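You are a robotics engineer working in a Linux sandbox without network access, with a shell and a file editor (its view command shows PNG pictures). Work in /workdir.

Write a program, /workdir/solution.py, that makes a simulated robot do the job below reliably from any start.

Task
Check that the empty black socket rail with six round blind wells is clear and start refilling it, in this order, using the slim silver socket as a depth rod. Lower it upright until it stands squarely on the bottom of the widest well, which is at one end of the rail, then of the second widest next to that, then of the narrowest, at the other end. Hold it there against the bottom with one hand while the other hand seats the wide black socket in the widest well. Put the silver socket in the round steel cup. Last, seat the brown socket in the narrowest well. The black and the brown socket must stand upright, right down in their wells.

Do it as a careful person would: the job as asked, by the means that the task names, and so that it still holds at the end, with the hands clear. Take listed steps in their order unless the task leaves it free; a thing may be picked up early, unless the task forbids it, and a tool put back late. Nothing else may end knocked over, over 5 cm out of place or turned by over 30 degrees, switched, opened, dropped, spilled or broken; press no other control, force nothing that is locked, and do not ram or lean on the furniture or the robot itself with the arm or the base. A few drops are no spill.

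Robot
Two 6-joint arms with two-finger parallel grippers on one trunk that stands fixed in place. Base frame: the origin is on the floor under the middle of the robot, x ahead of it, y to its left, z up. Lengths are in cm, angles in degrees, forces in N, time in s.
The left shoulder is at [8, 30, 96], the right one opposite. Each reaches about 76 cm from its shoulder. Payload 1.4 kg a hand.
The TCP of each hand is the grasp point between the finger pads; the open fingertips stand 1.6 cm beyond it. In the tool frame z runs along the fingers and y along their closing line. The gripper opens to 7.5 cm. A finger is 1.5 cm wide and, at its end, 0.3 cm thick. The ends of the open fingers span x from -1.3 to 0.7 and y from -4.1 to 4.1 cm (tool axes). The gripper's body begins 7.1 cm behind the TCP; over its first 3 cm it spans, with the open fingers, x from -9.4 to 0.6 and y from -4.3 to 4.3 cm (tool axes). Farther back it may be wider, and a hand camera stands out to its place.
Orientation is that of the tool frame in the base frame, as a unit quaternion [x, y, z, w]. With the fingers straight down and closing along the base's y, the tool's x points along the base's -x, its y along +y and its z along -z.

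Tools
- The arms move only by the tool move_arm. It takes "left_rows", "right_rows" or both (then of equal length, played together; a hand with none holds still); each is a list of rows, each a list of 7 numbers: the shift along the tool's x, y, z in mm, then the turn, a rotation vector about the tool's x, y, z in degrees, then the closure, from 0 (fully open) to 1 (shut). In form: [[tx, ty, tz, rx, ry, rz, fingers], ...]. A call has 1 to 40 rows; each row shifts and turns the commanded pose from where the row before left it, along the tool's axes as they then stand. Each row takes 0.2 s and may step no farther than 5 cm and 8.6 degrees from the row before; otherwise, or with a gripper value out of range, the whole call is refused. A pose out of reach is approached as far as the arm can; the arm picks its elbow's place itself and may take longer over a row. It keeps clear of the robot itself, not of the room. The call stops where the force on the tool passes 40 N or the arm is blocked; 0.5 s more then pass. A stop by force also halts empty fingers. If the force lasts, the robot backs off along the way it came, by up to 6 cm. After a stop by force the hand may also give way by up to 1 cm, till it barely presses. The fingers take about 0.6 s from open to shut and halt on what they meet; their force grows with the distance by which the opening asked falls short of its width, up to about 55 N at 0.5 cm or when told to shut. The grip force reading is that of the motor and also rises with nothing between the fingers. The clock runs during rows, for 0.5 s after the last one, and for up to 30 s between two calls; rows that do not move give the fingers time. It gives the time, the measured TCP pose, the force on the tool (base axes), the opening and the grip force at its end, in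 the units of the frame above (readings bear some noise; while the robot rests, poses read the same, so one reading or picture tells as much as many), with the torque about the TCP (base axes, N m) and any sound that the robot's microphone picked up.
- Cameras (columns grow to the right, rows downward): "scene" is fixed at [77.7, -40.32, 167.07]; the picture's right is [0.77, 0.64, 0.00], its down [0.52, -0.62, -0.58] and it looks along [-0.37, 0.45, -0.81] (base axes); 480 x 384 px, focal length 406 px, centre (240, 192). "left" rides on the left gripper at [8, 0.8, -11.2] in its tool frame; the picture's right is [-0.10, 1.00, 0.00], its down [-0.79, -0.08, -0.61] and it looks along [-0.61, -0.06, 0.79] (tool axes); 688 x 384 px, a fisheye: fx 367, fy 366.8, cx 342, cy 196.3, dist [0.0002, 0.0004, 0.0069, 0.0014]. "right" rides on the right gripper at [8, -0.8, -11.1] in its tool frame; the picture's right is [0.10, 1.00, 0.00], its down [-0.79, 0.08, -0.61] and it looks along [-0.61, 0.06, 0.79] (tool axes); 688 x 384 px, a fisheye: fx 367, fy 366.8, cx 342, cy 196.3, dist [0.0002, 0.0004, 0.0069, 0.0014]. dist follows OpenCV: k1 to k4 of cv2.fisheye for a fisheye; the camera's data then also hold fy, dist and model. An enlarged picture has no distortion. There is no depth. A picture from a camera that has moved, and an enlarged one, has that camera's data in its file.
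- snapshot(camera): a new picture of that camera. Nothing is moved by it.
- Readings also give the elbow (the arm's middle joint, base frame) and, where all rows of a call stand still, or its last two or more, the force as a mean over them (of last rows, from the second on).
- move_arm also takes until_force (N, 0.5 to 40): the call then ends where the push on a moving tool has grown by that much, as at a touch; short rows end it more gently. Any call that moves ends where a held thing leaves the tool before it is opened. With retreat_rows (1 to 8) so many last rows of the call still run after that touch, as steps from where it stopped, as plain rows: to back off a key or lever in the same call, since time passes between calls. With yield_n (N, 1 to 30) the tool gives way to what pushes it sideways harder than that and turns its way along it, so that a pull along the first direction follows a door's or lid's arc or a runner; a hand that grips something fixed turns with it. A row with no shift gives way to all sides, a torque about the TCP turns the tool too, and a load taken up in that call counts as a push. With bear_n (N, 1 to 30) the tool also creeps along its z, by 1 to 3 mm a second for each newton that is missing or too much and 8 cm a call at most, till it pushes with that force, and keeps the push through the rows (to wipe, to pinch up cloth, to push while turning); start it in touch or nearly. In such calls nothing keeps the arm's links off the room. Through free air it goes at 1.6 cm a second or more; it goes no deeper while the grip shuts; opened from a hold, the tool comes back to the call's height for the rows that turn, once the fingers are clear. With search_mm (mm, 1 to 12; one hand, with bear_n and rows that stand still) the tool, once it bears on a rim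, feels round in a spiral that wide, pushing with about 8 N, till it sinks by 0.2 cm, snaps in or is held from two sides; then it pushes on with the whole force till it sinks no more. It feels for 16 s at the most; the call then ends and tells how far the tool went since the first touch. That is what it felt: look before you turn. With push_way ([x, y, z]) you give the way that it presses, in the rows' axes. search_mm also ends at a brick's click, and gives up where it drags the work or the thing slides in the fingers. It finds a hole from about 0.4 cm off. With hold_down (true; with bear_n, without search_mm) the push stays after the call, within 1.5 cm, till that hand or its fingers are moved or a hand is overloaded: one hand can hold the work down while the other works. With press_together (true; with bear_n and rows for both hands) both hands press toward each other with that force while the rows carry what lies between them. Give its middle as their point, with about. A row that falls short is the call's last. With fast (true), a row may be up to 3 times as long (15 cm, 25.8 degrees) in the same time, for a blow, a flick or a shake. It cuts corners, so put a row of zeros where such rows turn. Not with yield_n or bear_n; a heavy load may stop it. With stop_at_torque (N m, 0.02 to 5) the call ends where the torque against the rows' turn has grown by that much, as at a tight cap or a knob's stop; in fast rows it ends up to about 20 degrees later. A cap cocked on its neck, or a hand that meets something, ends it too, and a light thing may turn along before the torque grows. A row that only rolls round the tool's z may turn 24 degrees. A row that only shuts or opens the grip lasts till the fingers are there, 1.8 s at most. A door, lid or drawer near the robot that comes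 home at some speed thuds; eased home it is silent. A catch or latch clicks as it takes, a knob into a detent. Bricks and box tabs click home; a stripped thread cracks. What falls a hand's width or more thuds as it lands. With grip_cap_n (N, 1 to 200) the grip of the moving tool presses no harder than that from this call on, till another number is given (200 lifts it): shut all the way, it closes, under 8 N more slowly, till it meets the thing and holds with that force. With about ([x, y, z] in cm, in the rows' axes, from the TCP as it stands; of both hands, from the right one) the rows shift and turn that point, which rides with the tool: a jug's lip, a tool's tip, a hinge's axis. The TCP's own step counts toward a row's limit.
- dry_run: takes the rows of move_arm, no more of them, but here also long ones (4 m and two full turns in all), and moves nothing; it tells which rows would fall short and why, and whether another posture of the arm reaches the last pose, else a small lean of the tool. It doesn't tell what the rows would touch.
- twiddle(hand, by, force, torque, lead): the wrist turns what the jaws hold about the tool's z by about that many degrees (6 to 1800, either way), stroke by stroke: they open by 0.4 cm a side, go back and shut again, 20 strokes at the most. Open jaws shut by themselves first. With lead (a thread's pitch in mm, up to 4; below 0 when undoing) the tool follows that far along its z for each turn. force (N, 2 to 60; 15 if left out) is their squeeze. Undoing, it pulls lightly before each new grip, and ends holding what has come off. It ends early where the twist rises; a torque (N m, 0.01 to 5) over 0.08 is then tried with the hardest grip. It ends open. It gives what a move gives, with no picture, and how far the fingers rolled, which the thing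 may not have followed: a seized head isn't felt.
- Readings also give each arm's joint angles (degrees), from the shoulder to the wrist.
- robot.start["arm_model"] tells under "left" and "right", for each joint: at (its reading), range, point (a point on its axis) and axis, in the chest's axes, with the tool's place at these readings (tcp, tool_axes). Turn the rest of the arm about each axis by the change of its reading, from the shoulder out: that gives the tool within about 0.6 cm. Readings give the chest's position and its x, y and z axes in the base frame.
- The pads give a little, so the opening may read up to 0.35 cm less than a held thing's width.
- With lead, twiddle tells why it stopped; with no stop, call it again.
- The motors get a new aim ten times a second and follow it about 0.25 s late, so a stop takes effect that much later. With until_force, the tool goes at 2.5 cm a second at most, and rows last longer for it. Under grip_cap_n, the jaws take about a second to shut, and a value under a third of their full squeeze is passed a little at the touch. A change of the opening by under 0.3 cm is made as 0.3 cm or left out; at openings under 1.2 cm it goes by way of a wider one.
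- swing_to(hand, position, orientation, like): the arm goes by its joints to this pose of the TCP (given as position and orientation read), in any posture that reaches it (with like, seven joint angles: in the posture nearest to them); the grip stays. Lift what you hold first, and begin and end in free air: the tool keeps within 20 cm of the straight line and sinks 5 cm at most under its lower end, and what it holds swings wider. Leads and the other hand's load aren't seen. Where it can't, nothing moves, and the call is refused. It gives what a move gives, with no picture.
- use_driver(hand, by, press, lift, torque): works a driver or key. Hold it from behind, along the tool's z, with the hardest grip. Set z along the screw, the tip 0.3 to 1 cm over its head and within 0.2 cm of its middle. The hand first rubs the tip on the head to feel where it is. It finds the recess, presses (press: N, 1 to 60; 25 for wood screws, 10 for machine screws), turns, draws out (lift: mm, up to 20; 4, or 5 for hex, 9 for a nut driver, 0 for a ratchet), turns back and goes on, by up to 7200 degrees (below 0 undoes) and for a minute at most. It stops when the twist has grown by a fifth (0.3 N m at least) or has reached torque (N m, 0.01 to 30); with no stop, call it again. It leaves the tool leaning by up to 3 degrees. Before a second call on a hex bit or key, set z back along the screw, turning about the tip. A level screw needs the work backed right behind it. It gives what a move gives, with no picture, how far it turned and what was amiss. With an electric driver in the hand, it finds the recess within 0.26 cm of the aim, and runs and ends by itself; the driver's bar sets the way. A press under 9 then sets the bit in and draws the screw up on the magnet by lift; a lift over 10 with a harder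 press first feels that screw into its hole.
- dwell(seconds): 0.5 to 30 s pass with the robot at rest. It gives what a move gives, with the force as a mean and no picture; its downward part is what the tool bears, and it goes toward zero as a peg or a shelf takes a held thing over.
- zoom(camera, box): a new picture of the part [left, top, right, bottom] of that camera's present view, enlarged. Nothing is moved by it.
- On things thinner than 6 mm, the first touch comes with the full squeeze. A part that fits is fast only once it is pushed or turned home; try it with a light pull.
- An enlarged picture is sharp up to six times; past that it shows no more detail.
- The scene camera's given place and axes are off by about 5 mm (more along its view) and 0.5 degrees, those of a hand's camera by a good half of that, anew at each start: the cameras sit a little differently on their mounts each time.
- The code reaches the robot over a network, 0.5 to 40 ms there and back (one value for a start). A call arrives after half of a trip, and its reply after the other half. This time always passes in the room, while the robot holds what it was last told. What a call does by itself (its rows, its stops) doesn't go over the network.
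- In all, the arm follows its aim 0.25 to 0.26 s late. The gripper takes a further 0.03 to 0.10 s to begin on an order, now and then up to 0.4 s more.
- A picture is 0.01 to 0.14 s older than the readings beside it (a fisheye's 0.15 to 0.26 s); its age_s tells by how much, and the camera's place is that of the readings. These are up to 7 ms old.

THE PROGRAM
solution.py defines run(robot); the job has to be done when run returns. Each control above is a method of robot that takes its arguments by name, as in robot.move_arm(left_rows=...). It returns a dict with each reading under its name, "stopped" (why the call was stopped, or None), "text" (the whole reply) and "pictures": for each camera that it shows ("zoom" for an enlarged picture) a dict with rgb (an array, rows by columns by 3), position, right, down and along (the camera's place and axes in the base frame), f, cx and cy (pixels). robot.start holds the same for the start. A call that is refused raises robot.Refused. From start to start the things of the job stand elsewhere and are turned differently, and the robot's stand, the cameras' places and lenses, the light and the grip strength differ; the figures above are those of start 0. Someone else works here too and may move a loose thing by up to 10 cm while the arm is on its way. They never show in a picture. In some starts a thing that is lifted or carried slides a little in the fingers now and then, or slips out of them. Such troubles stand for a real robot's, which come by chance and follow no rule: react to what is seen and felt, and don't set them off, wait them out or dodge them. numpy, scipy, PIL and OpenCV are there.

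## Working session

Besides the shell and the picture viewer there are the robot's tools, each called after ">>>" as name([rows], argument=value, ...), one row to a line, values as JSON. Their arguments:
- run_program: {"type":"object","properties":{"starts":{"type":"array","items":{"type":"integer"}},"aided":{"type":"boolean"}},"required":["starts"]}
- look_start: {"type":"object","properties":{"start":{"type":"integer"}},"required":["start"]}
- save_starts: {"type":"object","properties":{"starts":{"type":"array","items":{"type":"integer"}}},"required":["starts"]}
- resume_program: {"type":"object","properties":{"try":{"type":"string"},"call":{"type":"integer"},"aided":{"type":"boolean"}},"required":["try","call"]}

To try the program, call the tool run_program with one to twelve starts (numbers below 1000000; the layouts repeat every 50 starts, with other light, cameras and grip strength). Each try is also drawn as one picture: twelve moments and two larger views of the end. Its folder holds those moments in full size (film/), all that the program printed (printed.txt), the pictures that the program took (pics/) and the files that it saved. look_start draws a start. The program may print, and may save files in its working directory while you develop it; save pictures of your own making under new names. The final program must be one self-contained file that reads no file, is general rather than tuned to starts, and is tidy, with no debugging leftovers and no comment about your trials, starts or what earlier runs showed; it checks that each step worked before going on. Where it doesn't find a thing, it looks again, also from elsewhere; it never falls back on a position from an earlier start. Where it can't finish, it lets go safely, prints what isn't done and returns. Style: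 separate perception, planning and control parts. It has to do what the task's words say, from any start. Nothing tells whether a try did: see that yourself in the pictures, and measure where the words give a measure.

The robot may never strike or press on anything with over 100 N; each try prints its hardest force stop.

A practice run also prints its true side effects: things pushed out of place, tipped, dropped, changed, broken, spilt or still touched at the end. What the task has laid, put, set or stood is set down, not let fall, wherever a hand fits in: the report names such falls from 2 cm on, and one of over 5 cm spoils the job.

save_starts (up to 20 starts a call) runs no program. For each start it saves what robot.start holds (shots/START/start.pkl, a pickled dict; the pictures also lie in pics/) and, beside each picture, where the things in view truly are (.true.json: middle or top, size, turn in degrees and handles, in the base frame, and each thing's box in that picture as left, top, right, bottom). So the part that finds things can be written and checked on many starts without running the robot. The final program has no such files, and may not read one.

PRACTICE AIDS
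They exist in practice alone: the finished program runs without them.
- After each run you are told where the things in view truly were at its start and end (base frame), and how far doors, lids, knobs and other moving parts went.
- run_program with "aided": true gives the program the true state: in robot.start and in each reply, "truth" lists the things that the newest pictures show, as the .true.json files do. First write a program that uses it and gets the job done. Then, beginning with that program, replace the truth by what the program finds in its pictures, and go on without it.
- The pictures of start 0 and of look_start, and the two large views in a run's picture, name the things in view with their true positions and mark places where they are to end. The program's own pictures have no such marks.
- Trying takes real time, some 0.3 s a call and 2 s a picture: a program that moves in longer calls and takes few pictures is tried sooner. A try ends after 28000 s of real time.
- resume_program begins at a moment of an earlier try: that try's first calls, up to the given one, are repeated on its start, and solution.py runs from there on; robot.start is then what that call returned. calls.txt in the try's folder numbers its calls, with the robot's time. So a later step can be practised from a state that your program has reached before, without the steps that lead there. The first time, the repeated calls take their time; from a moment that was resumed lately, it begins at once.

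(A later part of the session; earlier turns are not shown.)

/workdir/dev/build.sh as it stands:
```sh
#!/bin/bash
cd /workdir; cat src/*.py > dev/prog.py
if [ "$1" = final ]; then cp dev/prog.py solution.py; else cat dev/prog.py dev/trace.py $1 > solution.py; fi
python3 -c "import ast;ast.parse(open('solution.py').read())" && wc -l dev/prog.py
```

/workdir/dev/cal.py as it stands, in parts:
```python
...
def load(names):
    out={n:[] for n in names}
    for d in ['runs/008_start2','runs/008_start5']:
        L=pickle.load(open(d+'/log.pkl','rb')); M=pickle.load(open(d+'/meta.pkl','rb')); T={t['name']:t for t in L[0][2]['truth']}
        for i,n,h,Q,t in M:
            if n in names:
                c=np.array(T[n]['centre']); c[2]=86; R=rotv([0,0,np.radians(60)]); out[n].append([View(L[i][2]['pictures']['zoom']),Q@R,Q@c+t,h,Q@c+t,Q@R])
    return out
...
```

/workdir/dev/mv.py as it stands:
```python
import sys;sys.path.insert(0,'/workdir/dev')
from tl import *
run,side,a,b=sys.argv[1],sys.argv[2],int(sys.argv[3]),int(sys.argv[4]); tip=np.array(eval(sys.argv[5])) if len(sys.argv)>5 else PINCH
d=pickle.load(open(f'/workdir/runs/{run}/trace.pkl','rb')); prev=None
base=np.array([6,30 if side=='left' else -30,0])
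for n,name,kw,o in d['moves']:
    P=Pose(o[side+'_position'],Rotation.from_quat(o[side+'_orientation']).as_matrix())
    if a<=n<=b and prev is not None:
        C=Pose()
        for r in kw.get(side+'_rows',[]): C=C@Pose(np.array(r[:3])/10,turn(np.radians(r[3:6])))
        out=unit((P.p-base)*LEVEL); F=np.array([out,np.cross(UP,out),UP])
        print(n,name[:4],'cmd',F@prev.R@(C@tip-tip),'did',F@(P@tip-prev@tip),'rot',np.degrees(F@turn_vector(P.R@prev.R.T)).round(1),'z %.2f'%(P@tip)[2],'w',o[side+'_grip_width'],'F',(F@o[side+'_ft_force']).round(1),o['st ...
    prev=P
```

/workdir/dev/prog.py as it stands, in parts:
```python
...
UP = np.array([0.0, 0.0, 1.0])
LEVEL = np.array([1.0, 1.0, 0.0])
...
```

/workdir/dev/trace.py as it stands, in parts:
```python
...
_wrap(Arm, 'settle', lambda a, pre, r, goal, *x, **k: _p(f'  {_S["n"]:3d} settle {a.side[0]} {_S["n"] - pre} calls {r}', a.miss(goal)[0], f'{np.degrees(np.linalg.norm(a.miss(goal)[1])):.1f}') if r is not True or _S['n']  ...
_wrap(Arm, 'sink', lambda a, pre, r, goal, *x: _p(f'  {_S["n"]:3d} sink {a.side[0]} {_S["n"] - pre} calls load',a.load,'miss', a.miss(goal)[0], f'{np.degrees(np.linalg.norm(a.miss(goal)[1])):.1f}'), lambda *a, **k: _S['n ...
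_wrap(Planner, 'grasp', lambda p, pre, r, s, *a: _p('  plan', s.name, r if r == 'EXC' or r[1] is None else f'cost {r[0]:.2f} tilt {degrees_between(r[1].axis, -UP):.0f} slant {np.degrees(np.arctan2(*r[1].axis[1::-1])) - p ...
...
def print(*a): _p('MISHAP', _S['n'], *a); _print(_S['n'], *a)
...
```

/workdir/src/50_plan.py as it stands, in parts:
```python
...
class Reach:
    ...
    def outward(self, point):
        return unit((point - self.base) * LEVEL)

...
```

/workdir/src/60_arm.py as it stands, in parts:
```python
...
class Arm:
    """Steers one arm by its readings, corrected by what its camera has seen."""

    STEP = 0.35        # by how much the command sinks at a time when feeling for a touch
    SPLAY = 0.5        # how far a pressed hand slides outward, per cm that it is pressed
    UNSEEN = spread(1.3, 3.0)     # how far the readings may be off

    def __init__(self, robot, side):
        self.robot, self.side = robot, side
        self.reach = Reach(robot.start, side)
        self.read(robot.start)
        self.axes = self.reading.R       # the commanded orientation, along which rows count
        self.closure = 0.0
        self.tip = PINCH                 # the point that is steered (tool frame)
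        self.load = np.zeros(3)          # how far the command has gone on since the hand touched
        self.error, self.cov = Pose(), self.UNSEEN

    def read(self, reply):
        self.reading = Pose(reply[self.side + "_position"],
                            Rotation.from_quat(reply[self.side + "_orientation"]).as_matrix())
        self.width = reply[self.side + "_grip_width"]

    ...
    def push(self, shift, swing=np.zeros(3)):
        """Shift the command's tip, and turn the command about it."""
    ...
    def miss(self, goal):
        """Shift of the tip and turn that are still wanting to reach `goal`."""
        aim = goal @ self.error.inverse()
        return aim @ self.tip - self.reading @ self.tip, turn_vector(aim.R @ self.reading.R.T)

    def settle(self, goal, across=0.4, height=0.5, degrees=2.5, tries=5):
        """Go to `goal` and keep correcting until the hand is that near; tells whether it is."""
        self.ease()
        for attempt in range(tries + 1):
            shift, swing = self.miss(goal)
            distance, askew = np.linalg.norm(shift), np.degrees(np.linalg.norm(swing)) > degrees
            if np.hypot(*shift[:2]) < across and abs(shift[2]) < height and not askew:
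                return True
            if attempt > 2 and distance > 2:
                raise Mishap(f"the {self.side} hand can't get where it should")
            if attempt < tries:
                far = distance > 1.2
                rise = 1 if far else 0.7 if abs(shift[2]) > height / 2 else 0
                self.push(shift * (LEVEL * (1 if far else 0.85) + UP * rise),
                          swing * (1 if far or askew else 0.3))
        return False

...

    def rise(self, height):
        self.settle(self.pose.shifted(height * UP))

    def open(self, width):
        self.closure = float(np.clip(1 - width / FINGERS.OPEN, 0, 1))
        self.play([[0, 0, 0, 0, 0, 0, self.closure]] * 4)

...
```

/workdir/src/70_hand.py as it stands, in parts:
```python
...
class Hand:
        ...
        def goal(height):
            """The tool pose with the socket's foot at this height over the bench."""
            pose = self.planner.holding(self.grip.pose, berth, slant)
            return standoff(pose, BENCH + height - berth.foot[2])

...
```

View /workdir/runs/014_start22/film.png

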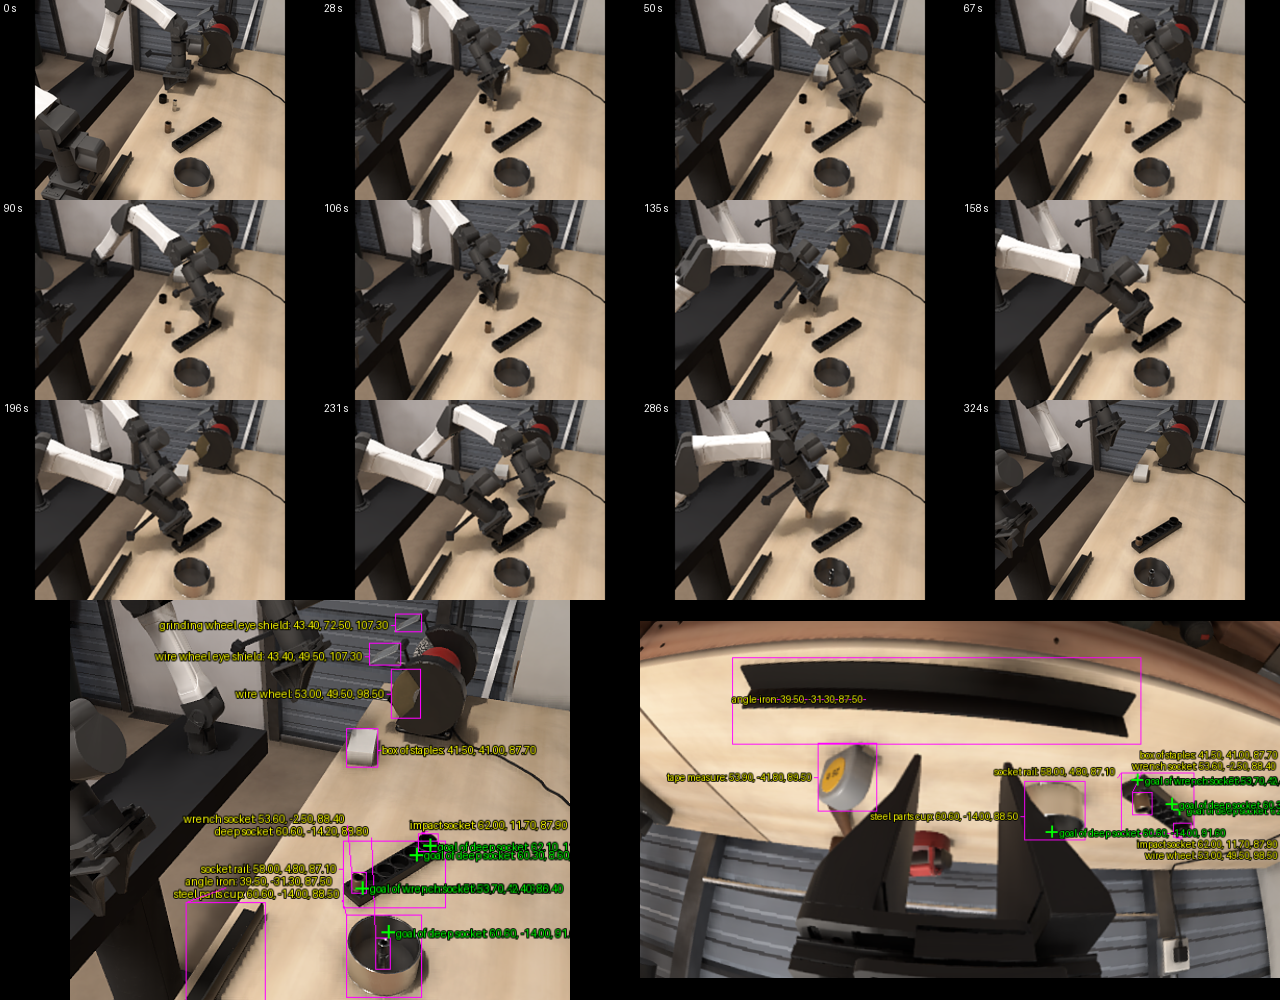

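```bash
cd /workdir && python3 - <<'E'
s=open('src/60_arm.py').read()
old=s[s.index("        shift, swing = self.miss(goal)\n        while -self.load[2]"):s.index("    def rise(self")]
new='''        outward = self.reach.outward(goal.p)
        shift, swing = self.miss(goal)
        while -self.load[2] < press and -shift[2] > lowest:
            step = np.r_[0.8 * shift * LEVEL - self.STEP * UP, 0.5 * swing]
            if self.load[2] and -shift[2] < 0.7:
                brace = np.r_[-self.SPLAY * outward, np.radians(self.NOD) * np.cross(UP, outward)]
                step = step * (0.4, 0.4, 1, 0.6, 0.6, 0.6) + self.STEP * brace
            self.push(step[:3], step[3:])
            before, (shift, swing) = shift[2], self.miss(goal)
            step[2] += shift[2] - before
            self.load = self.load + step if step[2] < -0.55 * self.STEP else np.zeros(6)
        return -shift[2]

    def ease(self):
        """Take the push off what the hand bears on."""
        load, self.load = self.load, np.zeros(6)
        if load.any():
            self.push(-load[:3], -load[3:])

'''
s=s.replace(old,new).replace("self.load = np.zeros(3)          # how far the command has gone on since the hand touched","self.load = np.zeros(6)          # shift and turn of the command since the hand touched").replace("self.load = np.zeros(3)","self.load = np.zeros(6)")
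s=s.replace("    SPLAY = 0.5        # how far a pressed hand slides outward, per cm that it is pressed\n","    SPLAY, NOD = 0.55, 1.2        # cm outward and degrees upward that a hand gives, per cm pressed\n")
open('src/60_arm.py','w').write(s)
E
sed -i "s/a.load,'miss'/a.load[:3],'miss'/" dev/trace.py; dev/build.sh
cat > dev/sum.sh <<'E'
#!/bin/bash
# short summary of runs
for r in "$@"; do echo "== $r"; grep -E "MISHAP|!!|FAIL|EXC|Error|END (sound|seat|put)" $r/trace.txt | sed -E 's/ (silver|black|brown) socket \[[^]]*\]//; s/  +/ /g' | cut -c1-150; done
E
chmod +x dev/sum.sh
```

```text
1188 dev/prog.py
```

>>> run_program(starts=[1,2,3,4,7,9], aided=true)

```text
start 1: the program ran to its end; ended at 362 s after 369 calls; force stops 0; side effects: none; picture: runs/015_start1/film.png
truly, at the start (base frame, cm): deep socket middle [43.9, 4.7, 88.5], turned 139.0 degrees; 21 mm well of the 14 to 21 mm rail top [67.0, 1.9, 86.4], turned -120.0 degrees; 19 mm well of the 14 to 21 mm rail top [65.2, -1.2, 86.4], turned -120.0 degrees; 14 mm well of the 14 to 21 mm rail top [58.8, -12.3, 86.4], turned -120.0 degrees; impact socket middle [65.5, 13.5, 87.5], turned -37.0 degrees; steel parts cup middle [78.3, -19.9, 88.5], turned -133.0 degrees; wrench socket middle [50.4, -13.6, 88.0], turned -36.0 degrees; angle iron middle [44.5, -41.3, 87.5], turned -90.0 degrees; box of staples middle [46.5, 31.0, 87.7], turned -80.0 degrees; wire wheel eye shield middle [48.4, 39.5, 107.3], turned to -0.0 degrees (shut 0.0, open 70.0); tape measure middle [58.9, -51.8, 89.5], turned -50.0 degrees; grinder switch middle [51.1, 51.0, 89.6], turned to -0.0 degrees (shut 0.0, open 50.0); wire wheel middle [58.0, 39.5, 98.5], turned to 0.0 degrees (shut 0.0, open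 360.0); socket rail middle [63.0, -5.0, 87.1], turned -120.0 degrees; grinding wheel middle [58.0, 62.5, 98.5], turned to 0.0 degrees (shut 0.0, open 360.0)
truly, at the end (base frame, cm): deep socket middle [77.0, -20.1, 88.8], turned 131.0 degrees; 21 mm well of the 14 to 21 mm rail top [67.0, 1.9, 86.4], turned -120.0 degrees; 19 mm well of the 14 to 21 mm rail top [65.2, -1.3, 86.4], turned -120.0 degrees; 14 mm well of the 14 to 21 mm rail top [58.8, -12.4, 86.4], turned -120.0 degrees; impact socket middle [66.9, 2.0, 87.9], turned -45.0 degrees; steel parts cup middle [78.3, -19.9, 88.5], turned -133.0 degrees; wrench socket middle [58.6, -12.3, 88.4], turned -29.0 degrees; wire wheel eye shield middle [48.4, 39.5, 107.3], turned to -0.0 degrees (shut 0.0, open 70.0); box of staples middle [46.5, 31.0, 87.7], turned -80.0 degrees; angle iron middle [44.5, -41.3, 87.5], turned -90.0 degrees; wire wheel middle [58.0, 39.5, 98.5], turned to 0.0 degrees (shut 0.0, open 360.0); grinder switch middle [51.1, 51.0, 89.6], turned to -0.0 degrees (shut 0.0, open 50.0); tape measure middle [58.9, -51.8, 89.5], turned -50.0 degrees; socket rail middle [63.0, -5.1, 87.1], turned -120.0 degrees; grinding wheel middle [58.0, 62.5, 98.5], turned to 0.0 degrees (shut 0.0, open 360.0)
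truly, parts that move: wire wheel eye shield turns from 0 (shut) to 70 (open) degrees: -0 at the start, -0 to -0 on the way, -0 at the end; grinder switch turns from 0 (shut) to 50 (open) degrees: -0 at the start, -0 to -0 on the way, -0 at the end; wire wheel turns from 0 (shut) to 360 (open) degrees: 0 at the start, 0 to 0 on the way, 0 at the end; grinding wheel turns from 0 (shut) to 360 (open) degrees: 0 at the start, 0 to 0 on the way, 0 at the end

start 2: the program ran to its end; ended at 362 s after 363 calls; force stops 0; side effects: none; picture: runs/015_start2/film.png
truly, at the start (base frame, cm): deep socket middle [39.6, 3.5, 88.5], turned 10.0 degrees; 21 mm well of the 14 to 21 mm rail top [62.0, 11.9, 86.4], turned -120.0 degrees; 19 mm well of the 14 to 21 mm rail top [60.2, 8.8, 86.4], turned -120.0 degrees; 14 mm well of the 14 to 21 mm rail top [53.8, -2.3, 86.4], turned -120.0 degrees; impact socket middle [55.7, 25.1, 87.5], turned 59.0 degrees; steel parts cup middle [52.9, -28.5, 88.5], turned -79.0 degrees; wrench socket middle [42.4, -2.7, 88.0], turned 6.0 degrees; angle iron middle [39.5, -31.3, 87.5], turned -90.0 degrees; box of staples middle [41.5, 41.0, 87.7], turned -80.0 degrees; wire wheel middle [53.0, 49.5, 98.5], turned to 0.0 degrees (shut 0.0, open 360.0); tape measure middle [53.9, -41.8, 89.5], turned -50.0 degrees; wire wheel eye shield middle [43.4, 49.5, 107.3], turned to -0.0 degrees (shut 0.0, open 70.0); socket rail middle [58.0, 5.0, 87.1], turned -120.0 degrees; grinder switch middle [46.1, 61.0, 89.6], turned to -0.0 degrees (shut 0.0, open 50.0); bench grinder cord middle [80.1, 41.2, 90.0]
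truly, at the end (base frame, cm): deep socket middle [53.1, -28.3, 88.8], turned -33.0 degrees; 21 mm well of the 14 to 21 mm rail top [62.1, 12.0, 86.4], turned -120.0 degrees; 19 mm well of the 14 to 21 mm rail top [60.3, 8.9, 86.4], turned -120.0 degrees; 14 mm well of the 14 to 21 mm rail top [53.9, -2.2, 86.4], turned -120.0 degrees; impact socket middle [62.3, 12.0, 87.9], turned 56.0 degrees; steel parts cup middle [52.9, -28.5, 88.5], turned -79.0 degrees; wrench socket middle [53.9, -2.1, 88.4], turned -2.0 degrees; angle iron middle [39.5, -31.3, 87.5], turned -90.0 degrees; box of staples middle [41.5, 41.0, 87.7], turned -80.0 degrees; wire wheel eye shield middle [43.4, 49.5, 107.3], turned to -0.0 degrees (shut 0.0, open 70.0); tape measure middle [53.9, -41.8, 89.5], turned -50.0 degrees; wire wheel middle [53.0, 49.5, 98.5], turned to 0.0 degrees (shut 0.0, open 360.0); grinder switch middle [46.1, 61.0, 89.6], turned to -0.0 degrees (shut 0.0, open 50.0); socket rail middle [58.1, 5.1, 87.1], turned -120.0 degrees
truly, parts that move: wire wheel turns from 0 (shut) to 360 (open) degrees: 0 at the start, 0 to 0 on the way, 0 at the end; wire wheel eye shield turns from 0 (shut) to 70 (open) degrees: -0 at the start, -0 to -0 on the way, -0 at the end; grinder switch turns from 0 (shut) to 50 (open) degrees: -0 at the start, -0 to -0 on the way, -0 at the end; grinding wheel eye shield turns from 0 (shut) to 70 (open) degrees: -0 at the start, -0 to -0 on the way, -0 at the end

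start 3: the program ran to its end; ended at 245 s after 249 calls; force stops 0; side effects: rail i s8 is still touched; chest rail s21 is still touched; picture: runs/015_start3/film.png
truly, at the start (base frame, cm): deep socket middle [41.9, -1.5, 88.5], turned 161.0 degrees; 21 mm well of the 14 to 21 mm rail top [62.0, 1.9, 86.4], turned -120.0 degrees; 19 mm well of the 14 to 21 mm rail top [60.2, -1.2, 86.4], turned -120.0 degrees; 14 mm well of the 14 to 21 mm rail top [53.8, -12.3, 86.4], turned -120.0 degrees; impact socket middle [39.1, 3.1, 87.5], turned -121.0 degrees; steel parts cup middle [54.6, -34.6, 88.5], turned 76.0 degrees; wrench socket middle [55.4, -22.2, 88.0], turned -141.0 degrees; box of staples middle [41.5, 31.0, 87.7], turned -80.0 degrees; angle iron middle [39.5, -41.3, 87.5], turned -90.0 degrees; grinder switch middle [46.1, 51.0, 89.6], turned to -0.0 degrees (shut 0.0, open 50.0); wire wheel middle [53.0, 39.5, 98.5], turned to 0.0 degrees (shut 0.0, open 360.0); tape measure middle [53.9, -51.8, 89.5], turned -50.0 degrees; socket rail middle [58.0, -5.0, 87.1], turned -120.0 degrees; grinding wheel middle [53.0, 62.5, 98.5], turned to 0.0 degrees (shut 0.0, open 360.0)
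truly, at the end (base frame, cm): deep socket middle [53.9, -12.4, 88.9], turned 149.0 degrees; 21 mm well of the 14 to 21 mm rail top [62.0, 2.0, 86.4], turned -120.0 degrees; 19 mm well of the 14 to 21 mm rail top [60.2, -1.2, 86.4], turned -120.0 degrees; 14 mm well of the 14 to 21 mm rail top [53.9, -12.3, 86.4], turned -120.0 degrees; impact socket middle [37.9, 3.7, 94.7], turned -118.0 degrees; steel parts cup middle [54.6, -34.6, 88.5], turned 76.0 degrees; wrench socket middle [55.4, -22.2, 88.0], turned -141.0 degrees; socket rail middle [58.1, -5.0, 87.1], turned -120.0 degrees; box of staples middle [41.5, 31.0, 87.7], turned -80.0 degrees; angle iron middle [39.5, -41.3, 87.5], turned -90.0 degrees; wire wheel middle [53.0, 39.5, 98.5], turned to 0.0 degrees (shut 0.0, open 360.0); tape measure middle [53.9, -51.8, 89.5], turned -50.0 degrees; ratchet strap middle [81.4, -41.9, 89.5], turned -60.0 degrees
truly, parts that move: grinder switch turns from 0 (shut) to 50 (open) degrees: -0 at the start, -0 to -0 on the way, -0 at the end; wire wheel turns from 0 (shut) to 360 (open) degrees: 0 at the start, 0 to 0 on the way, 0 at the end; grinding wheel turns from 0 (shut) to 360 (open) degrees: 0 at the start, 0 to 0 on the way, 0 at the end
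195 the left hand can't bring the black socket to its place
210 the left hand can't bring the black socket to its place
223 the left hand can't bring the black socket to its place
236 the left hand can't bring the black socket to its place
249 the left hand can't bring the black socket to its place
249  RAIL, RAIL.RIM)
                  ~~~~~~~~~~~~~^^^^^^^^^^^^^^^^^^^^^^^^^^^^^^^^^^^^^^^^^^^^
  File "solution.py", line 984, in approach
    raise Mishap(f"the {self.side} hand can't bring the {self.held.name} to its place")
<run_path>.Mishap: the left hand can't bring the black socket to its place

start 4: the program ran to its end; ended at 352 s after 355 calls; force stops 0; side effects: none; picture: runs/015_start4/film.png
truly, at the start (base frame, cm): deep socket middle [45.5, 1.1, 88.5], turned 163.0 degrees; 21 mm well of the 14 to 21 mm rail top [67.0, 1.9, 86.4], turned -120.0 degrees; 19 mm well of the 14 to 21 mm rail top [65.2, -1.2, 86.4], turned -120.0 degrees; 14 mm well of the 14 to 21 mm rail top [58.8, -12.3, 86.4], turned -120.0 degrees; impact socket middle [55.2, 10.0, 87.5], turned 151.0 degrees; steel parts cup middle [58.7, -34.2, 88.5], turned 96.0 degrees; wrench socket middle [49.9, -9.6, 88.0], turned -39.0 degrees; angle iron middle [44.5, -41.3, 87.5], turned -90.0 degrees; box of staples middle [46.5, 31.0, 87.7], turned -80.0 degrees; wire wheel eye shield middle [48.4, 39.5, 107.3], turned to -0.0 degrees (shut 0.0, open 70.0); tape measure middle [58.9, -51.8, 89.5], turned -50.0 degrees; grinder switch middle [51.1, 51.0, 89.6], turned to -0.0 degrees (shut 0.0, open 50.0); wire wheel middle [58.0, 39.5, 98.5], turned to 0.0 degrees (shut 0.0, open 360.0); socket rail middle [63.0, -5.0, 87.1], turned -120.0 degrees; grinding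 wheel middle [58.0, 62.5, 98.5], turned to 0.0 degrees (shut 0.0, open 360.0)
truly, at the end (base frame, cm): deep socket middle [58.9, -34.3, 88.8], turned 106.0 degrees; 21 mm well of the 14 to 21 mm rail top [67.3, 1.8, 86.4], turned -121.0 degrees; 19 mm well of the 14 to 21 mm rail top [65.4, -1.3, 86.4], turned -121.0 degrees; 14 mm well of the 14 to 21 mm rail top [58.8, -12.3, 86.4], turned -121.0 degrees; impact socket middle [67.4, 1.8, 87.9], turned -172.0 degrees; steel parts cup middle [58.7, -34.2, 88.5], turned 96.0 degrees; wrench socket middle [58.7, -12.4, 88.4], turned -49.0 degrees; wire wheel eye shield middle [48.4, 39.5, 107.3], turned to -0.0 degrees (shut 0.0, open 70.0); box of staples middle [46.5, 31.0, 87.7], turned -80.0 degrees; angle iron middle [44.5, -41.3, 87.5], turned -90.0 degrees; wire wheel middle [58.0, 39.5, 98.5], turned to 0.0 degrees (shut 0.0, open 360.0); grinder switch middle [51.1, 51.0, 89.6], turned to -0.0 degrees (shut 0.0, open 50.0); tape measure middle [58.9, -51.8, 89.5], turned -50.0 degrees; grinding wheel middle [58.0, 62.5, 98.5], turned to 0.0 degrees (shut 0.0, open 360.0); socket rail middle [63.2, -5.1, 87.1], turned -121.0 degrees
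truly, parts that move: wire wheel eye shield turns from 0 (shut) to 70 (open) degrees: -0 at the start, -0 to -0 on the way, -0 at the end; grinder switch turns from 0 (shut) to 50 (open) degrees: -0 at the start, -0 to -0 on the way, -0 at the end; wire wheel turns from 0 (shut) to 360 (open) degrees: 0 at the start, 0 to 0 on the way, 0 at the end; grinding wheel turns from 0 (shut) to 360 (open) degrees: 0 at the start, 0 to 0 on the way, 0 at the end

start 7: the program ran to its end; ended at 364 s after 364 calls; force stops 0; side effects: none; picture: runs/015_start7/film.png
truly, at the start (base frame, cm): deep socket middle [49.0, 13.0, 88.5], turned 86.0 degrees; 21 mm well of the 14 to 21 mm rail top [67.0, 11.9, 86.4], turned -120.0 degrees; 19 mm well of the 14 to 21 mm rail top [65.2, 8.8, 86.4], turned -120.0 degrees; 14 mm well of the 14 to 21 mm rail top [58.8, -2.3, 86.4], turned -120.0 degrees; impact socket middle [47.9, 30.6, 87.5], turned 5.0 degrees; steel parts cup middle [79.9, -18.4, 88.5], turned -176.0 degrees; wrench socket middle [46.9, -8.8, 88.0], turned 97.0 degrees; angle iron middle [44.5, -31.3, 87.5], turned -90.0 degrees; box of staples middle [46.5, 41.0, 87.7], turned -80.0 degrees; tape measure middle [58.9, -41.8, 89.5], turned -50.0 degrees; wire wheel eye shield middle [48.4, 49.5, 107.3], turned to -0.0 degrees (shut 0.0, open 70.0); wire wheel middle [58.0, 49.5, 98.5], turned to 0.0 degrees (shut 0.0, open 360.0); grinder switch middle [51.1, 61.0, 89.6], turned to -0.0 degrees (shut 0.0, open 50.0); socket rail middle [63.0, 5.0, 87.1], turned -120.0 degrees
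truly, at the end (base frame, cm): deep socket middle [77.2, -18.9, 88.8], turned 44.0 degrees; 21 mm well of the 14 to 21 mm rail top [67.2, 11.8, 86.4], turned -120.0 degrees; 19 mm well of the 14 to 21 mm rail top [65.4, 8.7, 86.4], turned -120.0 degrees; 14 mm well of the 14 to 21 mm rail top [58.9, -2.4, 86.4], turned -120.0 degrees; impact socket middle [67.1, 11.9, 87.9], turned -17.0 degrees; steel parts cup middle [79.9, -18.5, 88.5], turned -176.0 degrees; wrench socket middle [58.9, -2.5, 88.4], turned 98.0 degrees; angle iron middle [44.5, -31.3, 87.5], turned -90.0 degrees; box of staples middle [46.5, 41.0, 87.7], turned -80.0 degrees; wire wheel eye shield middle [48.4, 49.5, 107.3], turned to -0.0 degrees (shut 0.0, open 70.0); wire wheel middle [58.0, 49.5, 98.5], turned to 0.0 degrees (shut 0.0, open 360.0); tape measure middle [58.9, -41.8, 89.5], turned -50.0 degrees; grinder switch middle [51.1, 61.0, 89.6], turned to -0.0 degrees (shut 0.0, open 50.0)
truly, parts that move: wire wheel eye shield turns from 0 (shut) to 70 (open) degrees: -0 at the start, -0 to -0 on the way, -0 at the end; wire wheel turns from 0 (shut) to 360 (open) degrees: 0 at the start, 0 to 0 on the way, 0 at the end; grinder switch turns from 0 (shut) to 50 (open) degrees: -0 at the start, -0 to -0 on the way, -0 at the end

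start 9: the program ran to its end; ended at 344 s after 338 calls; force stops 0; side effects: none; picture: runs/015_start9/film.png
truly, at the start (base frame, cm): deep socket middle [39.6, -8.8, 88.5], turned 4.0 degrees; 21 mm well of the 14 to 21 mm rail top [57.0, 6.9, 86.4], turned -120.0 degrees; 19 mm well of the 14 to 21 mm rail top [55.2, 3.8, 86.4], turned -120.0 degrees; 14 mm well of the 14 to 21 mm rail top [48.8, -7.3, 86.4], turned -120.0 degrees; impact socket middle [42.3, 4.8, 87.5], turned 59.0 degrees; steel parts cup middle [46.8, -25.2, 88.5], turned 78.0 degrees; wrench socket middle [57.2, -15.6, 88.0], turned -119.0 degrees; angle iron middle [34.5, -36.3, 87.5], turned -90.0 degrees; box of staples middle [36.5, 36.0, 87.7], turned -80.0 degrees; tape measure middle [48.9, -46.8, 89.5], turned -50.0 degrees; wire wheel middle [48.0, 44.5, 98.5], turned to 0.0 degrees (shut 0.0, open 360.0); grinder switch middle [41.1, 56.0, 89.6], turned to -0.0 degrees (shut 0.0, open 50.0); socket rail middle [53.0, 0.0, 87.1], turned -120.0 degrees
truly, at the end (base frame, cm): deep socket middle [46.8, -25.3, 88.8], turned -27.0 degrees; 21 mm well of the 14 to 21 mm rail top [57.0, 7.0, 86.4], turned -120.0 degrees; 19 mm well of the 14 to 21 mm rail top [55.2, 3.8, 86.4], turned -120.0 degrees; 14 mm well of the 14 to 21 mm rail top [48.9, -7.3, 86.4], turned -120.0 degrees; impact socket middle [56.9, 7.0, 87.9], turned 68.0 degrees; steel parts cup middle [46.8, -25.2, 88.5], turned 78.0 degrees; wrench socket middle [48.9, -7.2, 88.4], turned -111.0 degrees; box of staples middle [36.5, 36.0, 87.7], turned -80.0 degrees; angle iron middle [34.5, -36.3, 87.5], turned -90.0 degrees; wire wheel middle [48.0, 44.5, 98.5], turned to 0.0 degrees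 (shut 0.0, open 360.0); tape measure middle [48.9, -46.8, 89.5], turned -50.0 degrees; grinder switch middle [41.1, 56.0, 89.6], turned to -0.0 degrees (shut 0.0, open 50.0); socket rail middle [53.1, 0.0, 87.1], turned -120.0 degrees
truly, parts that move: wire wheel turns from 0 (shut) to 360 (open) degrees: 0 at the start, 0 to 0 on the way, 0 at the end; grinder switch turns from 0 (shut) to 50 (open) degrees: -0 at the start, -0 to -0 on the way, -0 at the end
270 the brown socket is not where it was
```

```bash
cd /workdir; dev/sum.sh runs/015_start{1,2,4,7,9}; grep -A12 "END sound right" runs/015_start3/trace.txt | cut -c1-200 | grep -E "plan|grip"; grep -E "^ *19[0-9] " runs/015_start3/trace.txt | cut -c1-200; grep -h "plan" runs/015_start{1,7}/trace.txt
```

```text
== runs/015_start1
 93 END sound left t=82.7 2 rel [ 8.08 -0.19 0.4 ] silver [ 8.08 -0.19 0.4 ] 2 
122 END sound left t=107.8 2 rel [ 4.42 -0.45 0.4 ] silver [ 4.42 -0.45 0.4 ] 2 
208 END sound right t=201.2 2 rel [-8.2 0. 0.4] silver [-8.2 0. 0.4] 2 
280 END seat left t=268.6 0 rel [8.1 0.17 0.4 ] silver [-8.2 0. 0.4] 2 
310 END put_in_cup right t=301.9 0 rel [ -6.08 -19.67 0.3 ] silver [ -6.08 -19.67 0.3 ] 0 
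368 END seat right t=357.6 0 rel [-8.44 0.21 0.4 ] silver [ -5.99 -19.62 0.3 ] 0 
== runs/015_start2
 64 END sound left t=65.4 1 rel [ 8.16 -0.14 0.4 ] silver [ 8.16 -0.14 0.4 ] 1 
 91 END sound left t=88.8 1 rel [ 4.35 -0.14 0.4 ] silver [ 4.35 -0.14 0.4 ] 1 
175 END sound right t=177.3 1 rel [-8.73 -0.08 0.4 ] silver [-8.73 -0.08 0.4 ] 1 
269 END seat left t=263.9 0 rel [ 7.99 -0.24 0.4 ] silver [-8.7 0.06 0.4 ] 0 
303 END put_in_cup right t=302.6 0 rel [-31.38 -12.46 0.3 ] silver [-31.38 -12.46 0.3 ] 0 
362 END seat right t=357.7 0 rel [-8.34 0.04 0.4 ] silver [-31.43 -12.37 0.3 ] 0 
== runs/015_start4
 76 END sound left t=78.3 2 rel [ 8.16 -0.14 0.4 ] silver [ 8.16 -0.14 0.4 ] 2 
108 END sound left t=106.9 2 rel [ 4.42 -0.45 0.4 ] silver [ 4.42 -0.45 0.4 ] 2 
183 END sound right t=183.5 1 rel [-8.7 0.06 0.4 ] silver [-8.7 0.06 0.4 ] 1 
252 END seat left t=248.6 0 rel [ 8.08 -0.05 0.4 ] silver [-8.75 -0.01 0.4 ] 1 
280 END put_in_cup right t=279.5 0 rel [-27.24 -11.35 0.3 ] silver [-27.24 -11.35 0.3 ] 0 
354 END seat right t=347.8 0 rel [-8.57 0.1 0.4 ] silver [-27.24 -11.35 0.3 ] 0 
== runs/015_start7
 74 END sound left t=73.5 1 rel [8.06 0.04 0.4 ] silver [8.06 0.04 0.4 ] 1 
106 END sound left t=102.0 1 rel [ 4.5 -0.4 0.4] silver [ 4.5 -0.4 0.4] 1 
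197 END sound right t=197.1 2 rel [-8.2 0. 0.4] silver [-8.2 0. 0.4] 2 
279 END seat left t=276.5 0 rel [8.01 0.12 0.4 ] silver [-8.3 0.17 0.4 ] 2 
309 END put_in_cup right t=309.9 0 rel [-13.7 -24.07 0.3 ] silver [-13.7 -24.07 0.3 ] 0 
363 END seat right t=359.6 0 rel [-8.51 -0.06 0.4 ] silver [-13.56 -24.11 0.3 ] 0 
== runs/015_start9
 68 END sound left t=72.8 1 rel [ 8.04 -0.32 0.4 ] silver [ 8.04 -0.32 0.4 ] 1 
 96 END sound left t=97.6 1 rel [ 4.44 -0.09 0.4 ] silver [ 4.44 -0.09 0.4 ] 1 
173 END sound right t=177.5 1 rel [-8.51 -0.06 0.4 ] silver [-8.51 -0.06 0.4 ] 1 
237 END seat left t=237.5 0 rel [7.93 0.07 0.4 ] silver [-8.55 -0.2 0.4 ] 1 
265 END put_in_cup right t=268.6 0 rel [-25.01 -7.28 0.3 ] silver [-25.01 -7.28 0.3 ] 0 
 270 sight r brown sc 0.03 sh 1.00 ppc 77 tipz 93.84 d [0. 0. 0.] [0. 0. 0.] err [ 0.67 -0.48 -0.84] [-1.1 3.4 0.1] FAIL
270 END fetch right t=273.9 0 rel [-25.01 -7.28 0.3 ] silver [-25.01 -7.28 0.3 ] 0 EXC
MISHAP 270 the brown socket is not where it was
337 END seat right t=339.6 0 rel [-8.34 0.04 0.4 ] silver [-25.06 -7.19 0.3 ] 0 
  plan black socket cost 0.58 tilt 42 slant -0
  plan black socket cost 0.59 tilt 42 slant -0
  194 grip  l black  sc 0.39/0.68 mer 0.30/0.58 sh 0.79 w 3.04 foot [ 2.05 -0.04  3.27] d [ 0.54 -0.04  0.5 ] 3.4 lean 3.1 true 2 est-true [0.06 0.06 0.16]
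  190 sight l black  sc 0.67 sh 1.00 ppc 122 tipz 88.12 d [0.01 0.02 0.  ] [ 0.  -0.  -1.9] err [ 0.43  0.44 -0.57] [-0.1  1.8  4.4] 
  194 grip  l black  sc 0.39/0.68 mer 0.30/0.58 sh 0.79 w 3.04 foot [ 2.05 -0.04  3.27] d [ 0.54 -0.04  0.5 ] 3.4 lean 3.1 true 2 est-true [0.06 0.06 0.16]
195 END fetch left t=190.8 black socket [38.8  3.3 89.1] 2 rel [-2.41 20.78  1.6 ] silver [-8.51 -0.06  0.4 ] 1 
195 END seat left t=190.8 black socket [38.8  3.3 89.1] 2 rel [-2.41 20.78  1.6 ] silver [-8.51 -0.06  0.4 ] 1 EXC
  plan silver socket cost 1.11 tilt 57 slant 12
  plan silver socket cost 1.02 tilt 54 slant 12
  plan silver socket cost 4.49 tilt 54 slant -25
  plan silver socket cost 4.65 tilt 54 slant -25
  plan black socket cost 0.81 tilt 51 slant 0
  plan black socket cost 0.81 tilt 51 slant 0
  plan brown socket cost 0.18 tilt 30 slant -0
  plan brown socket cost 0.19 tilt 30 slant -0
  plan silver socket cost 0.65 tilt 45 slant 0
  plan silver socket cost 0.72 tilt 48 slant 0
  plan silver socket cost 5.01 tilt 54 slant 0
  plan silver socket cost 7.02 tilt 57 slant 0
  plan black socket cost 0.91 tilt 42 slant 0
  plan black socket cost 1.10 tilt 45 slant 0
  plan brown socket cost 0.45 tilt 39 slant 0
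  plan brown socket cost 0.53 tilt 39 slant 0
```

```bash
cd /workdir && cat > dev/slides.py <<'E'
import sys,re,numpy as np
for r in sys.argv[1:]:
    for l in open(r+'/trace.txt'):
        m=re.search(r'grip .* d \[([^\]]*)\] ([\d.]+) lean',l)
        if m and (np.linalg.norm(np.array(m[1].split(),float))>.2 or float(m[2])>2): print(r[5:],re.sub(' +',' ',l.strip())[:150])
E
python3 dev/slides.py runs/014_* runs/015_*; python3 dev/mv.py 015_start3 left 186 200; for r in 1 2 7; do grep -A70 "END sound right" runs/015_start$r/trace.txt | grep -E "sink l|settle l" | head -12|cut -c1-100; echo; done
```

```text
014_start0 38 grip l silver sc 0.75/0.75 mer 0.53/0.64 sh 0.88 w 1.33 foot [ 3.04 -0.04 4.56] d [ 0.33 -0.16 0.53] 2.7 lean 2.9 true 2 est-true [ 0.03 -0.05 0.07
015_start1 333 grip r brown sc 0.68/0.68 mer 0.50/0.52 sh 0.77 w 2.2 foot [1.59 0.01 3.41] d [ 0. -0.09 -0.16] 2.3 lean 2.3 true 0 est-true [-0.34 -0.1 0.23]
015_start2 200 grip l black sc 0.36/0.73 mer 0.26/0.65 sh 0.77 w 2.98 foot [2.24 0.02 3.8 ] d [1.11 0.02 0.87] 1.3 lean 0.2 true 0 est-true [-0.2 0.29 0.08]
015_start2 236 grip l black sc 0.64/0.80 mer 0.61/0.79 sh 0.99 w 2.95 foot [2.39 0.02 3.78] d [ 0.08 0.01 -0.08] 2.1 lean 1.3 true 1 est-true [ 0.2 -0.11 -0.03]
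015_start3 148 grip r silver sc 0.30/0.82 mer 0.22/0.69 sh 0.82 w 1.39 foot [ 1.8 -0.01 4.96] d [ 0.07 -0.02 0.28] 0.7 lean 0.8 true 0 est-true [-0.05 -0.19 0.02
015_start3 194 grip l black sc 0.39/0.68 mer 0.30/0.58 sh 0.79 w 3.04 foot [ 2.05 -0.04 3.27] d [ 0.54 -0.04 0.5 ] 3.4 lean 3.1 true 2 est-true [0.06 0.06 0.16]
015_start7 231 grip l black sc 0.38/0.75 mer 0.27/0.61 sh 0.75 w 2.96 foot [1.84 0.01 2.88] d [ 0.12 -0.01 0.27] 0.9 lean 2.0 true 2 est-true [-0.29 0.05 0.21]
187 move cmd [-0.04  0.01 -0.54] did [-0.03 -0.02 -0.46] rot [ 0.1 -0.1 -0. ] z 88.95 w 5.58 F [-0.7  0.5  2.2] 
188 move cmd [-0.01  0.03 -0.22] did [-0.    0.05 -0.23] rot [-0.1  0.1 -0.1] z 88.72 w 5.58 F [0.5 0.4 1.6] 
191 move cmd [0. 0. 0.] did [-0.01  0.02 -0.02] rot [0.1 0.1 0.1] z 88.70 w 3.06 F [ 0.2 -0.5  2.8] 
192 move cmd [-0.01 -0.    2.5 ] did [-0.71  0.02  0.91] rot [-0.   2.4  0. ] z 89.60 w 3.04 F [ 1.9  0.3 -3.3] 
193 move cmd [ 0.77 -0.02  1.56] did [ 0.57 -0.02  1.49] rot [ 0.1 -2.   0.1] z 91.09 w 3.04 F [ 0.3  0.7 -3.4] 
196 dwel cmd [0. 0. 0.] did [0.01 0.03 0.02] rot [-0.  -0.2 -0.1] z 91.11 w 3.04 F [-0.1  0.2 -2.8] 
197 move cmd [ 0.13 -0.01  3.5 ] did [ 0.25 -0.16  3.43] rot [ 0.  -0.3 -0.1] z 94.55 w 3.04 F [ 0.2  0.3 -2.1] 
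198 move cmd [-1.28  0.18  1.93] did [-1.4  -0.02  1.84] rot [-0.   0.1 -0. ] z 96.39 w 3.04 F [ 0.5  0.5 -3.4] 
  220 settle l 5 calls False [ 0.13 -0.01  0.3 ] 0.4
  226 settle l 5 calls False [ 0.06 -0.04  0.34] 0.3
  249 settle l 4 calls True [-0.02  0.03 -0.05] 0.2
  257 settle l 6 calls False [-0.29  0.06 -0.85] 0.5
  265 settle l 6 calls True [0.01 0.02 0.26] 0.4
  271 sink l 4 calls load [0. 0. 0.] miss [ 0.09 -0.05 -0.66] 0.3
  273 sink l 2 calls load [-0.09  0.04 -0.53] miss [-0.05  0.01 -0.49] 0.5

  184 settle l 4 calls True [-0.14 -0.03 -0.05] 0.2
  190 settle l 5 calls False [ 0.12 -0.02  0.01] 0.3
  216 settle l 6 calls False [-0.02 -0.    0.58] 0.6
  224 settle l 6 calls False [0.11 0.   0.51] 0.4
  231 sink l 1 calls load [-0.01  0.05 -1.47] miss [-0.17  0.07 -3.71] 1.7
  235 settle l 4 calls True [-0.01  0.02 -0.24] 0.8
  243 settle l 6 calls False [-0.2   0.05 -0.86] 1.1
  251 settle l 6 calls False [ 0.07 -0.04  0.05] 0.1
  257 sink l 4 calls load [0. 0. 0.] miss [-0.03  0.08 -0.79] 0.3
  262 sink l 5 calls load [-0.19  0.06 -0.67] miss [-0.09  0.01  0.05] 0.5

  210 settle l 5 calls False [0.09 0.02 0.28] 0.7
  215 settle l 4 calls True [ 0.06 -0.   -0.03] 0.2
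  221 settle l 5 calls False [-0.11 -0.   -0.1 ] 0.3
  240 settle l 4 calls True [-0.02  0.02 -0.15] 0.4
  248 settle l 6 calls False [-0.03  0.01  0.38] 0.3
  256 settle l 6 calls False [-0.07 -0.    0.12] 0.1
  267 sink l 9 calls load [0. 0. 0.] miss [ 0.25 -0.08 -0.82] 0.6
  271 sink l 4 calls load [-0.12  0.02 -0.61] miss [-0.27  0.08  0.08] 0.7
```

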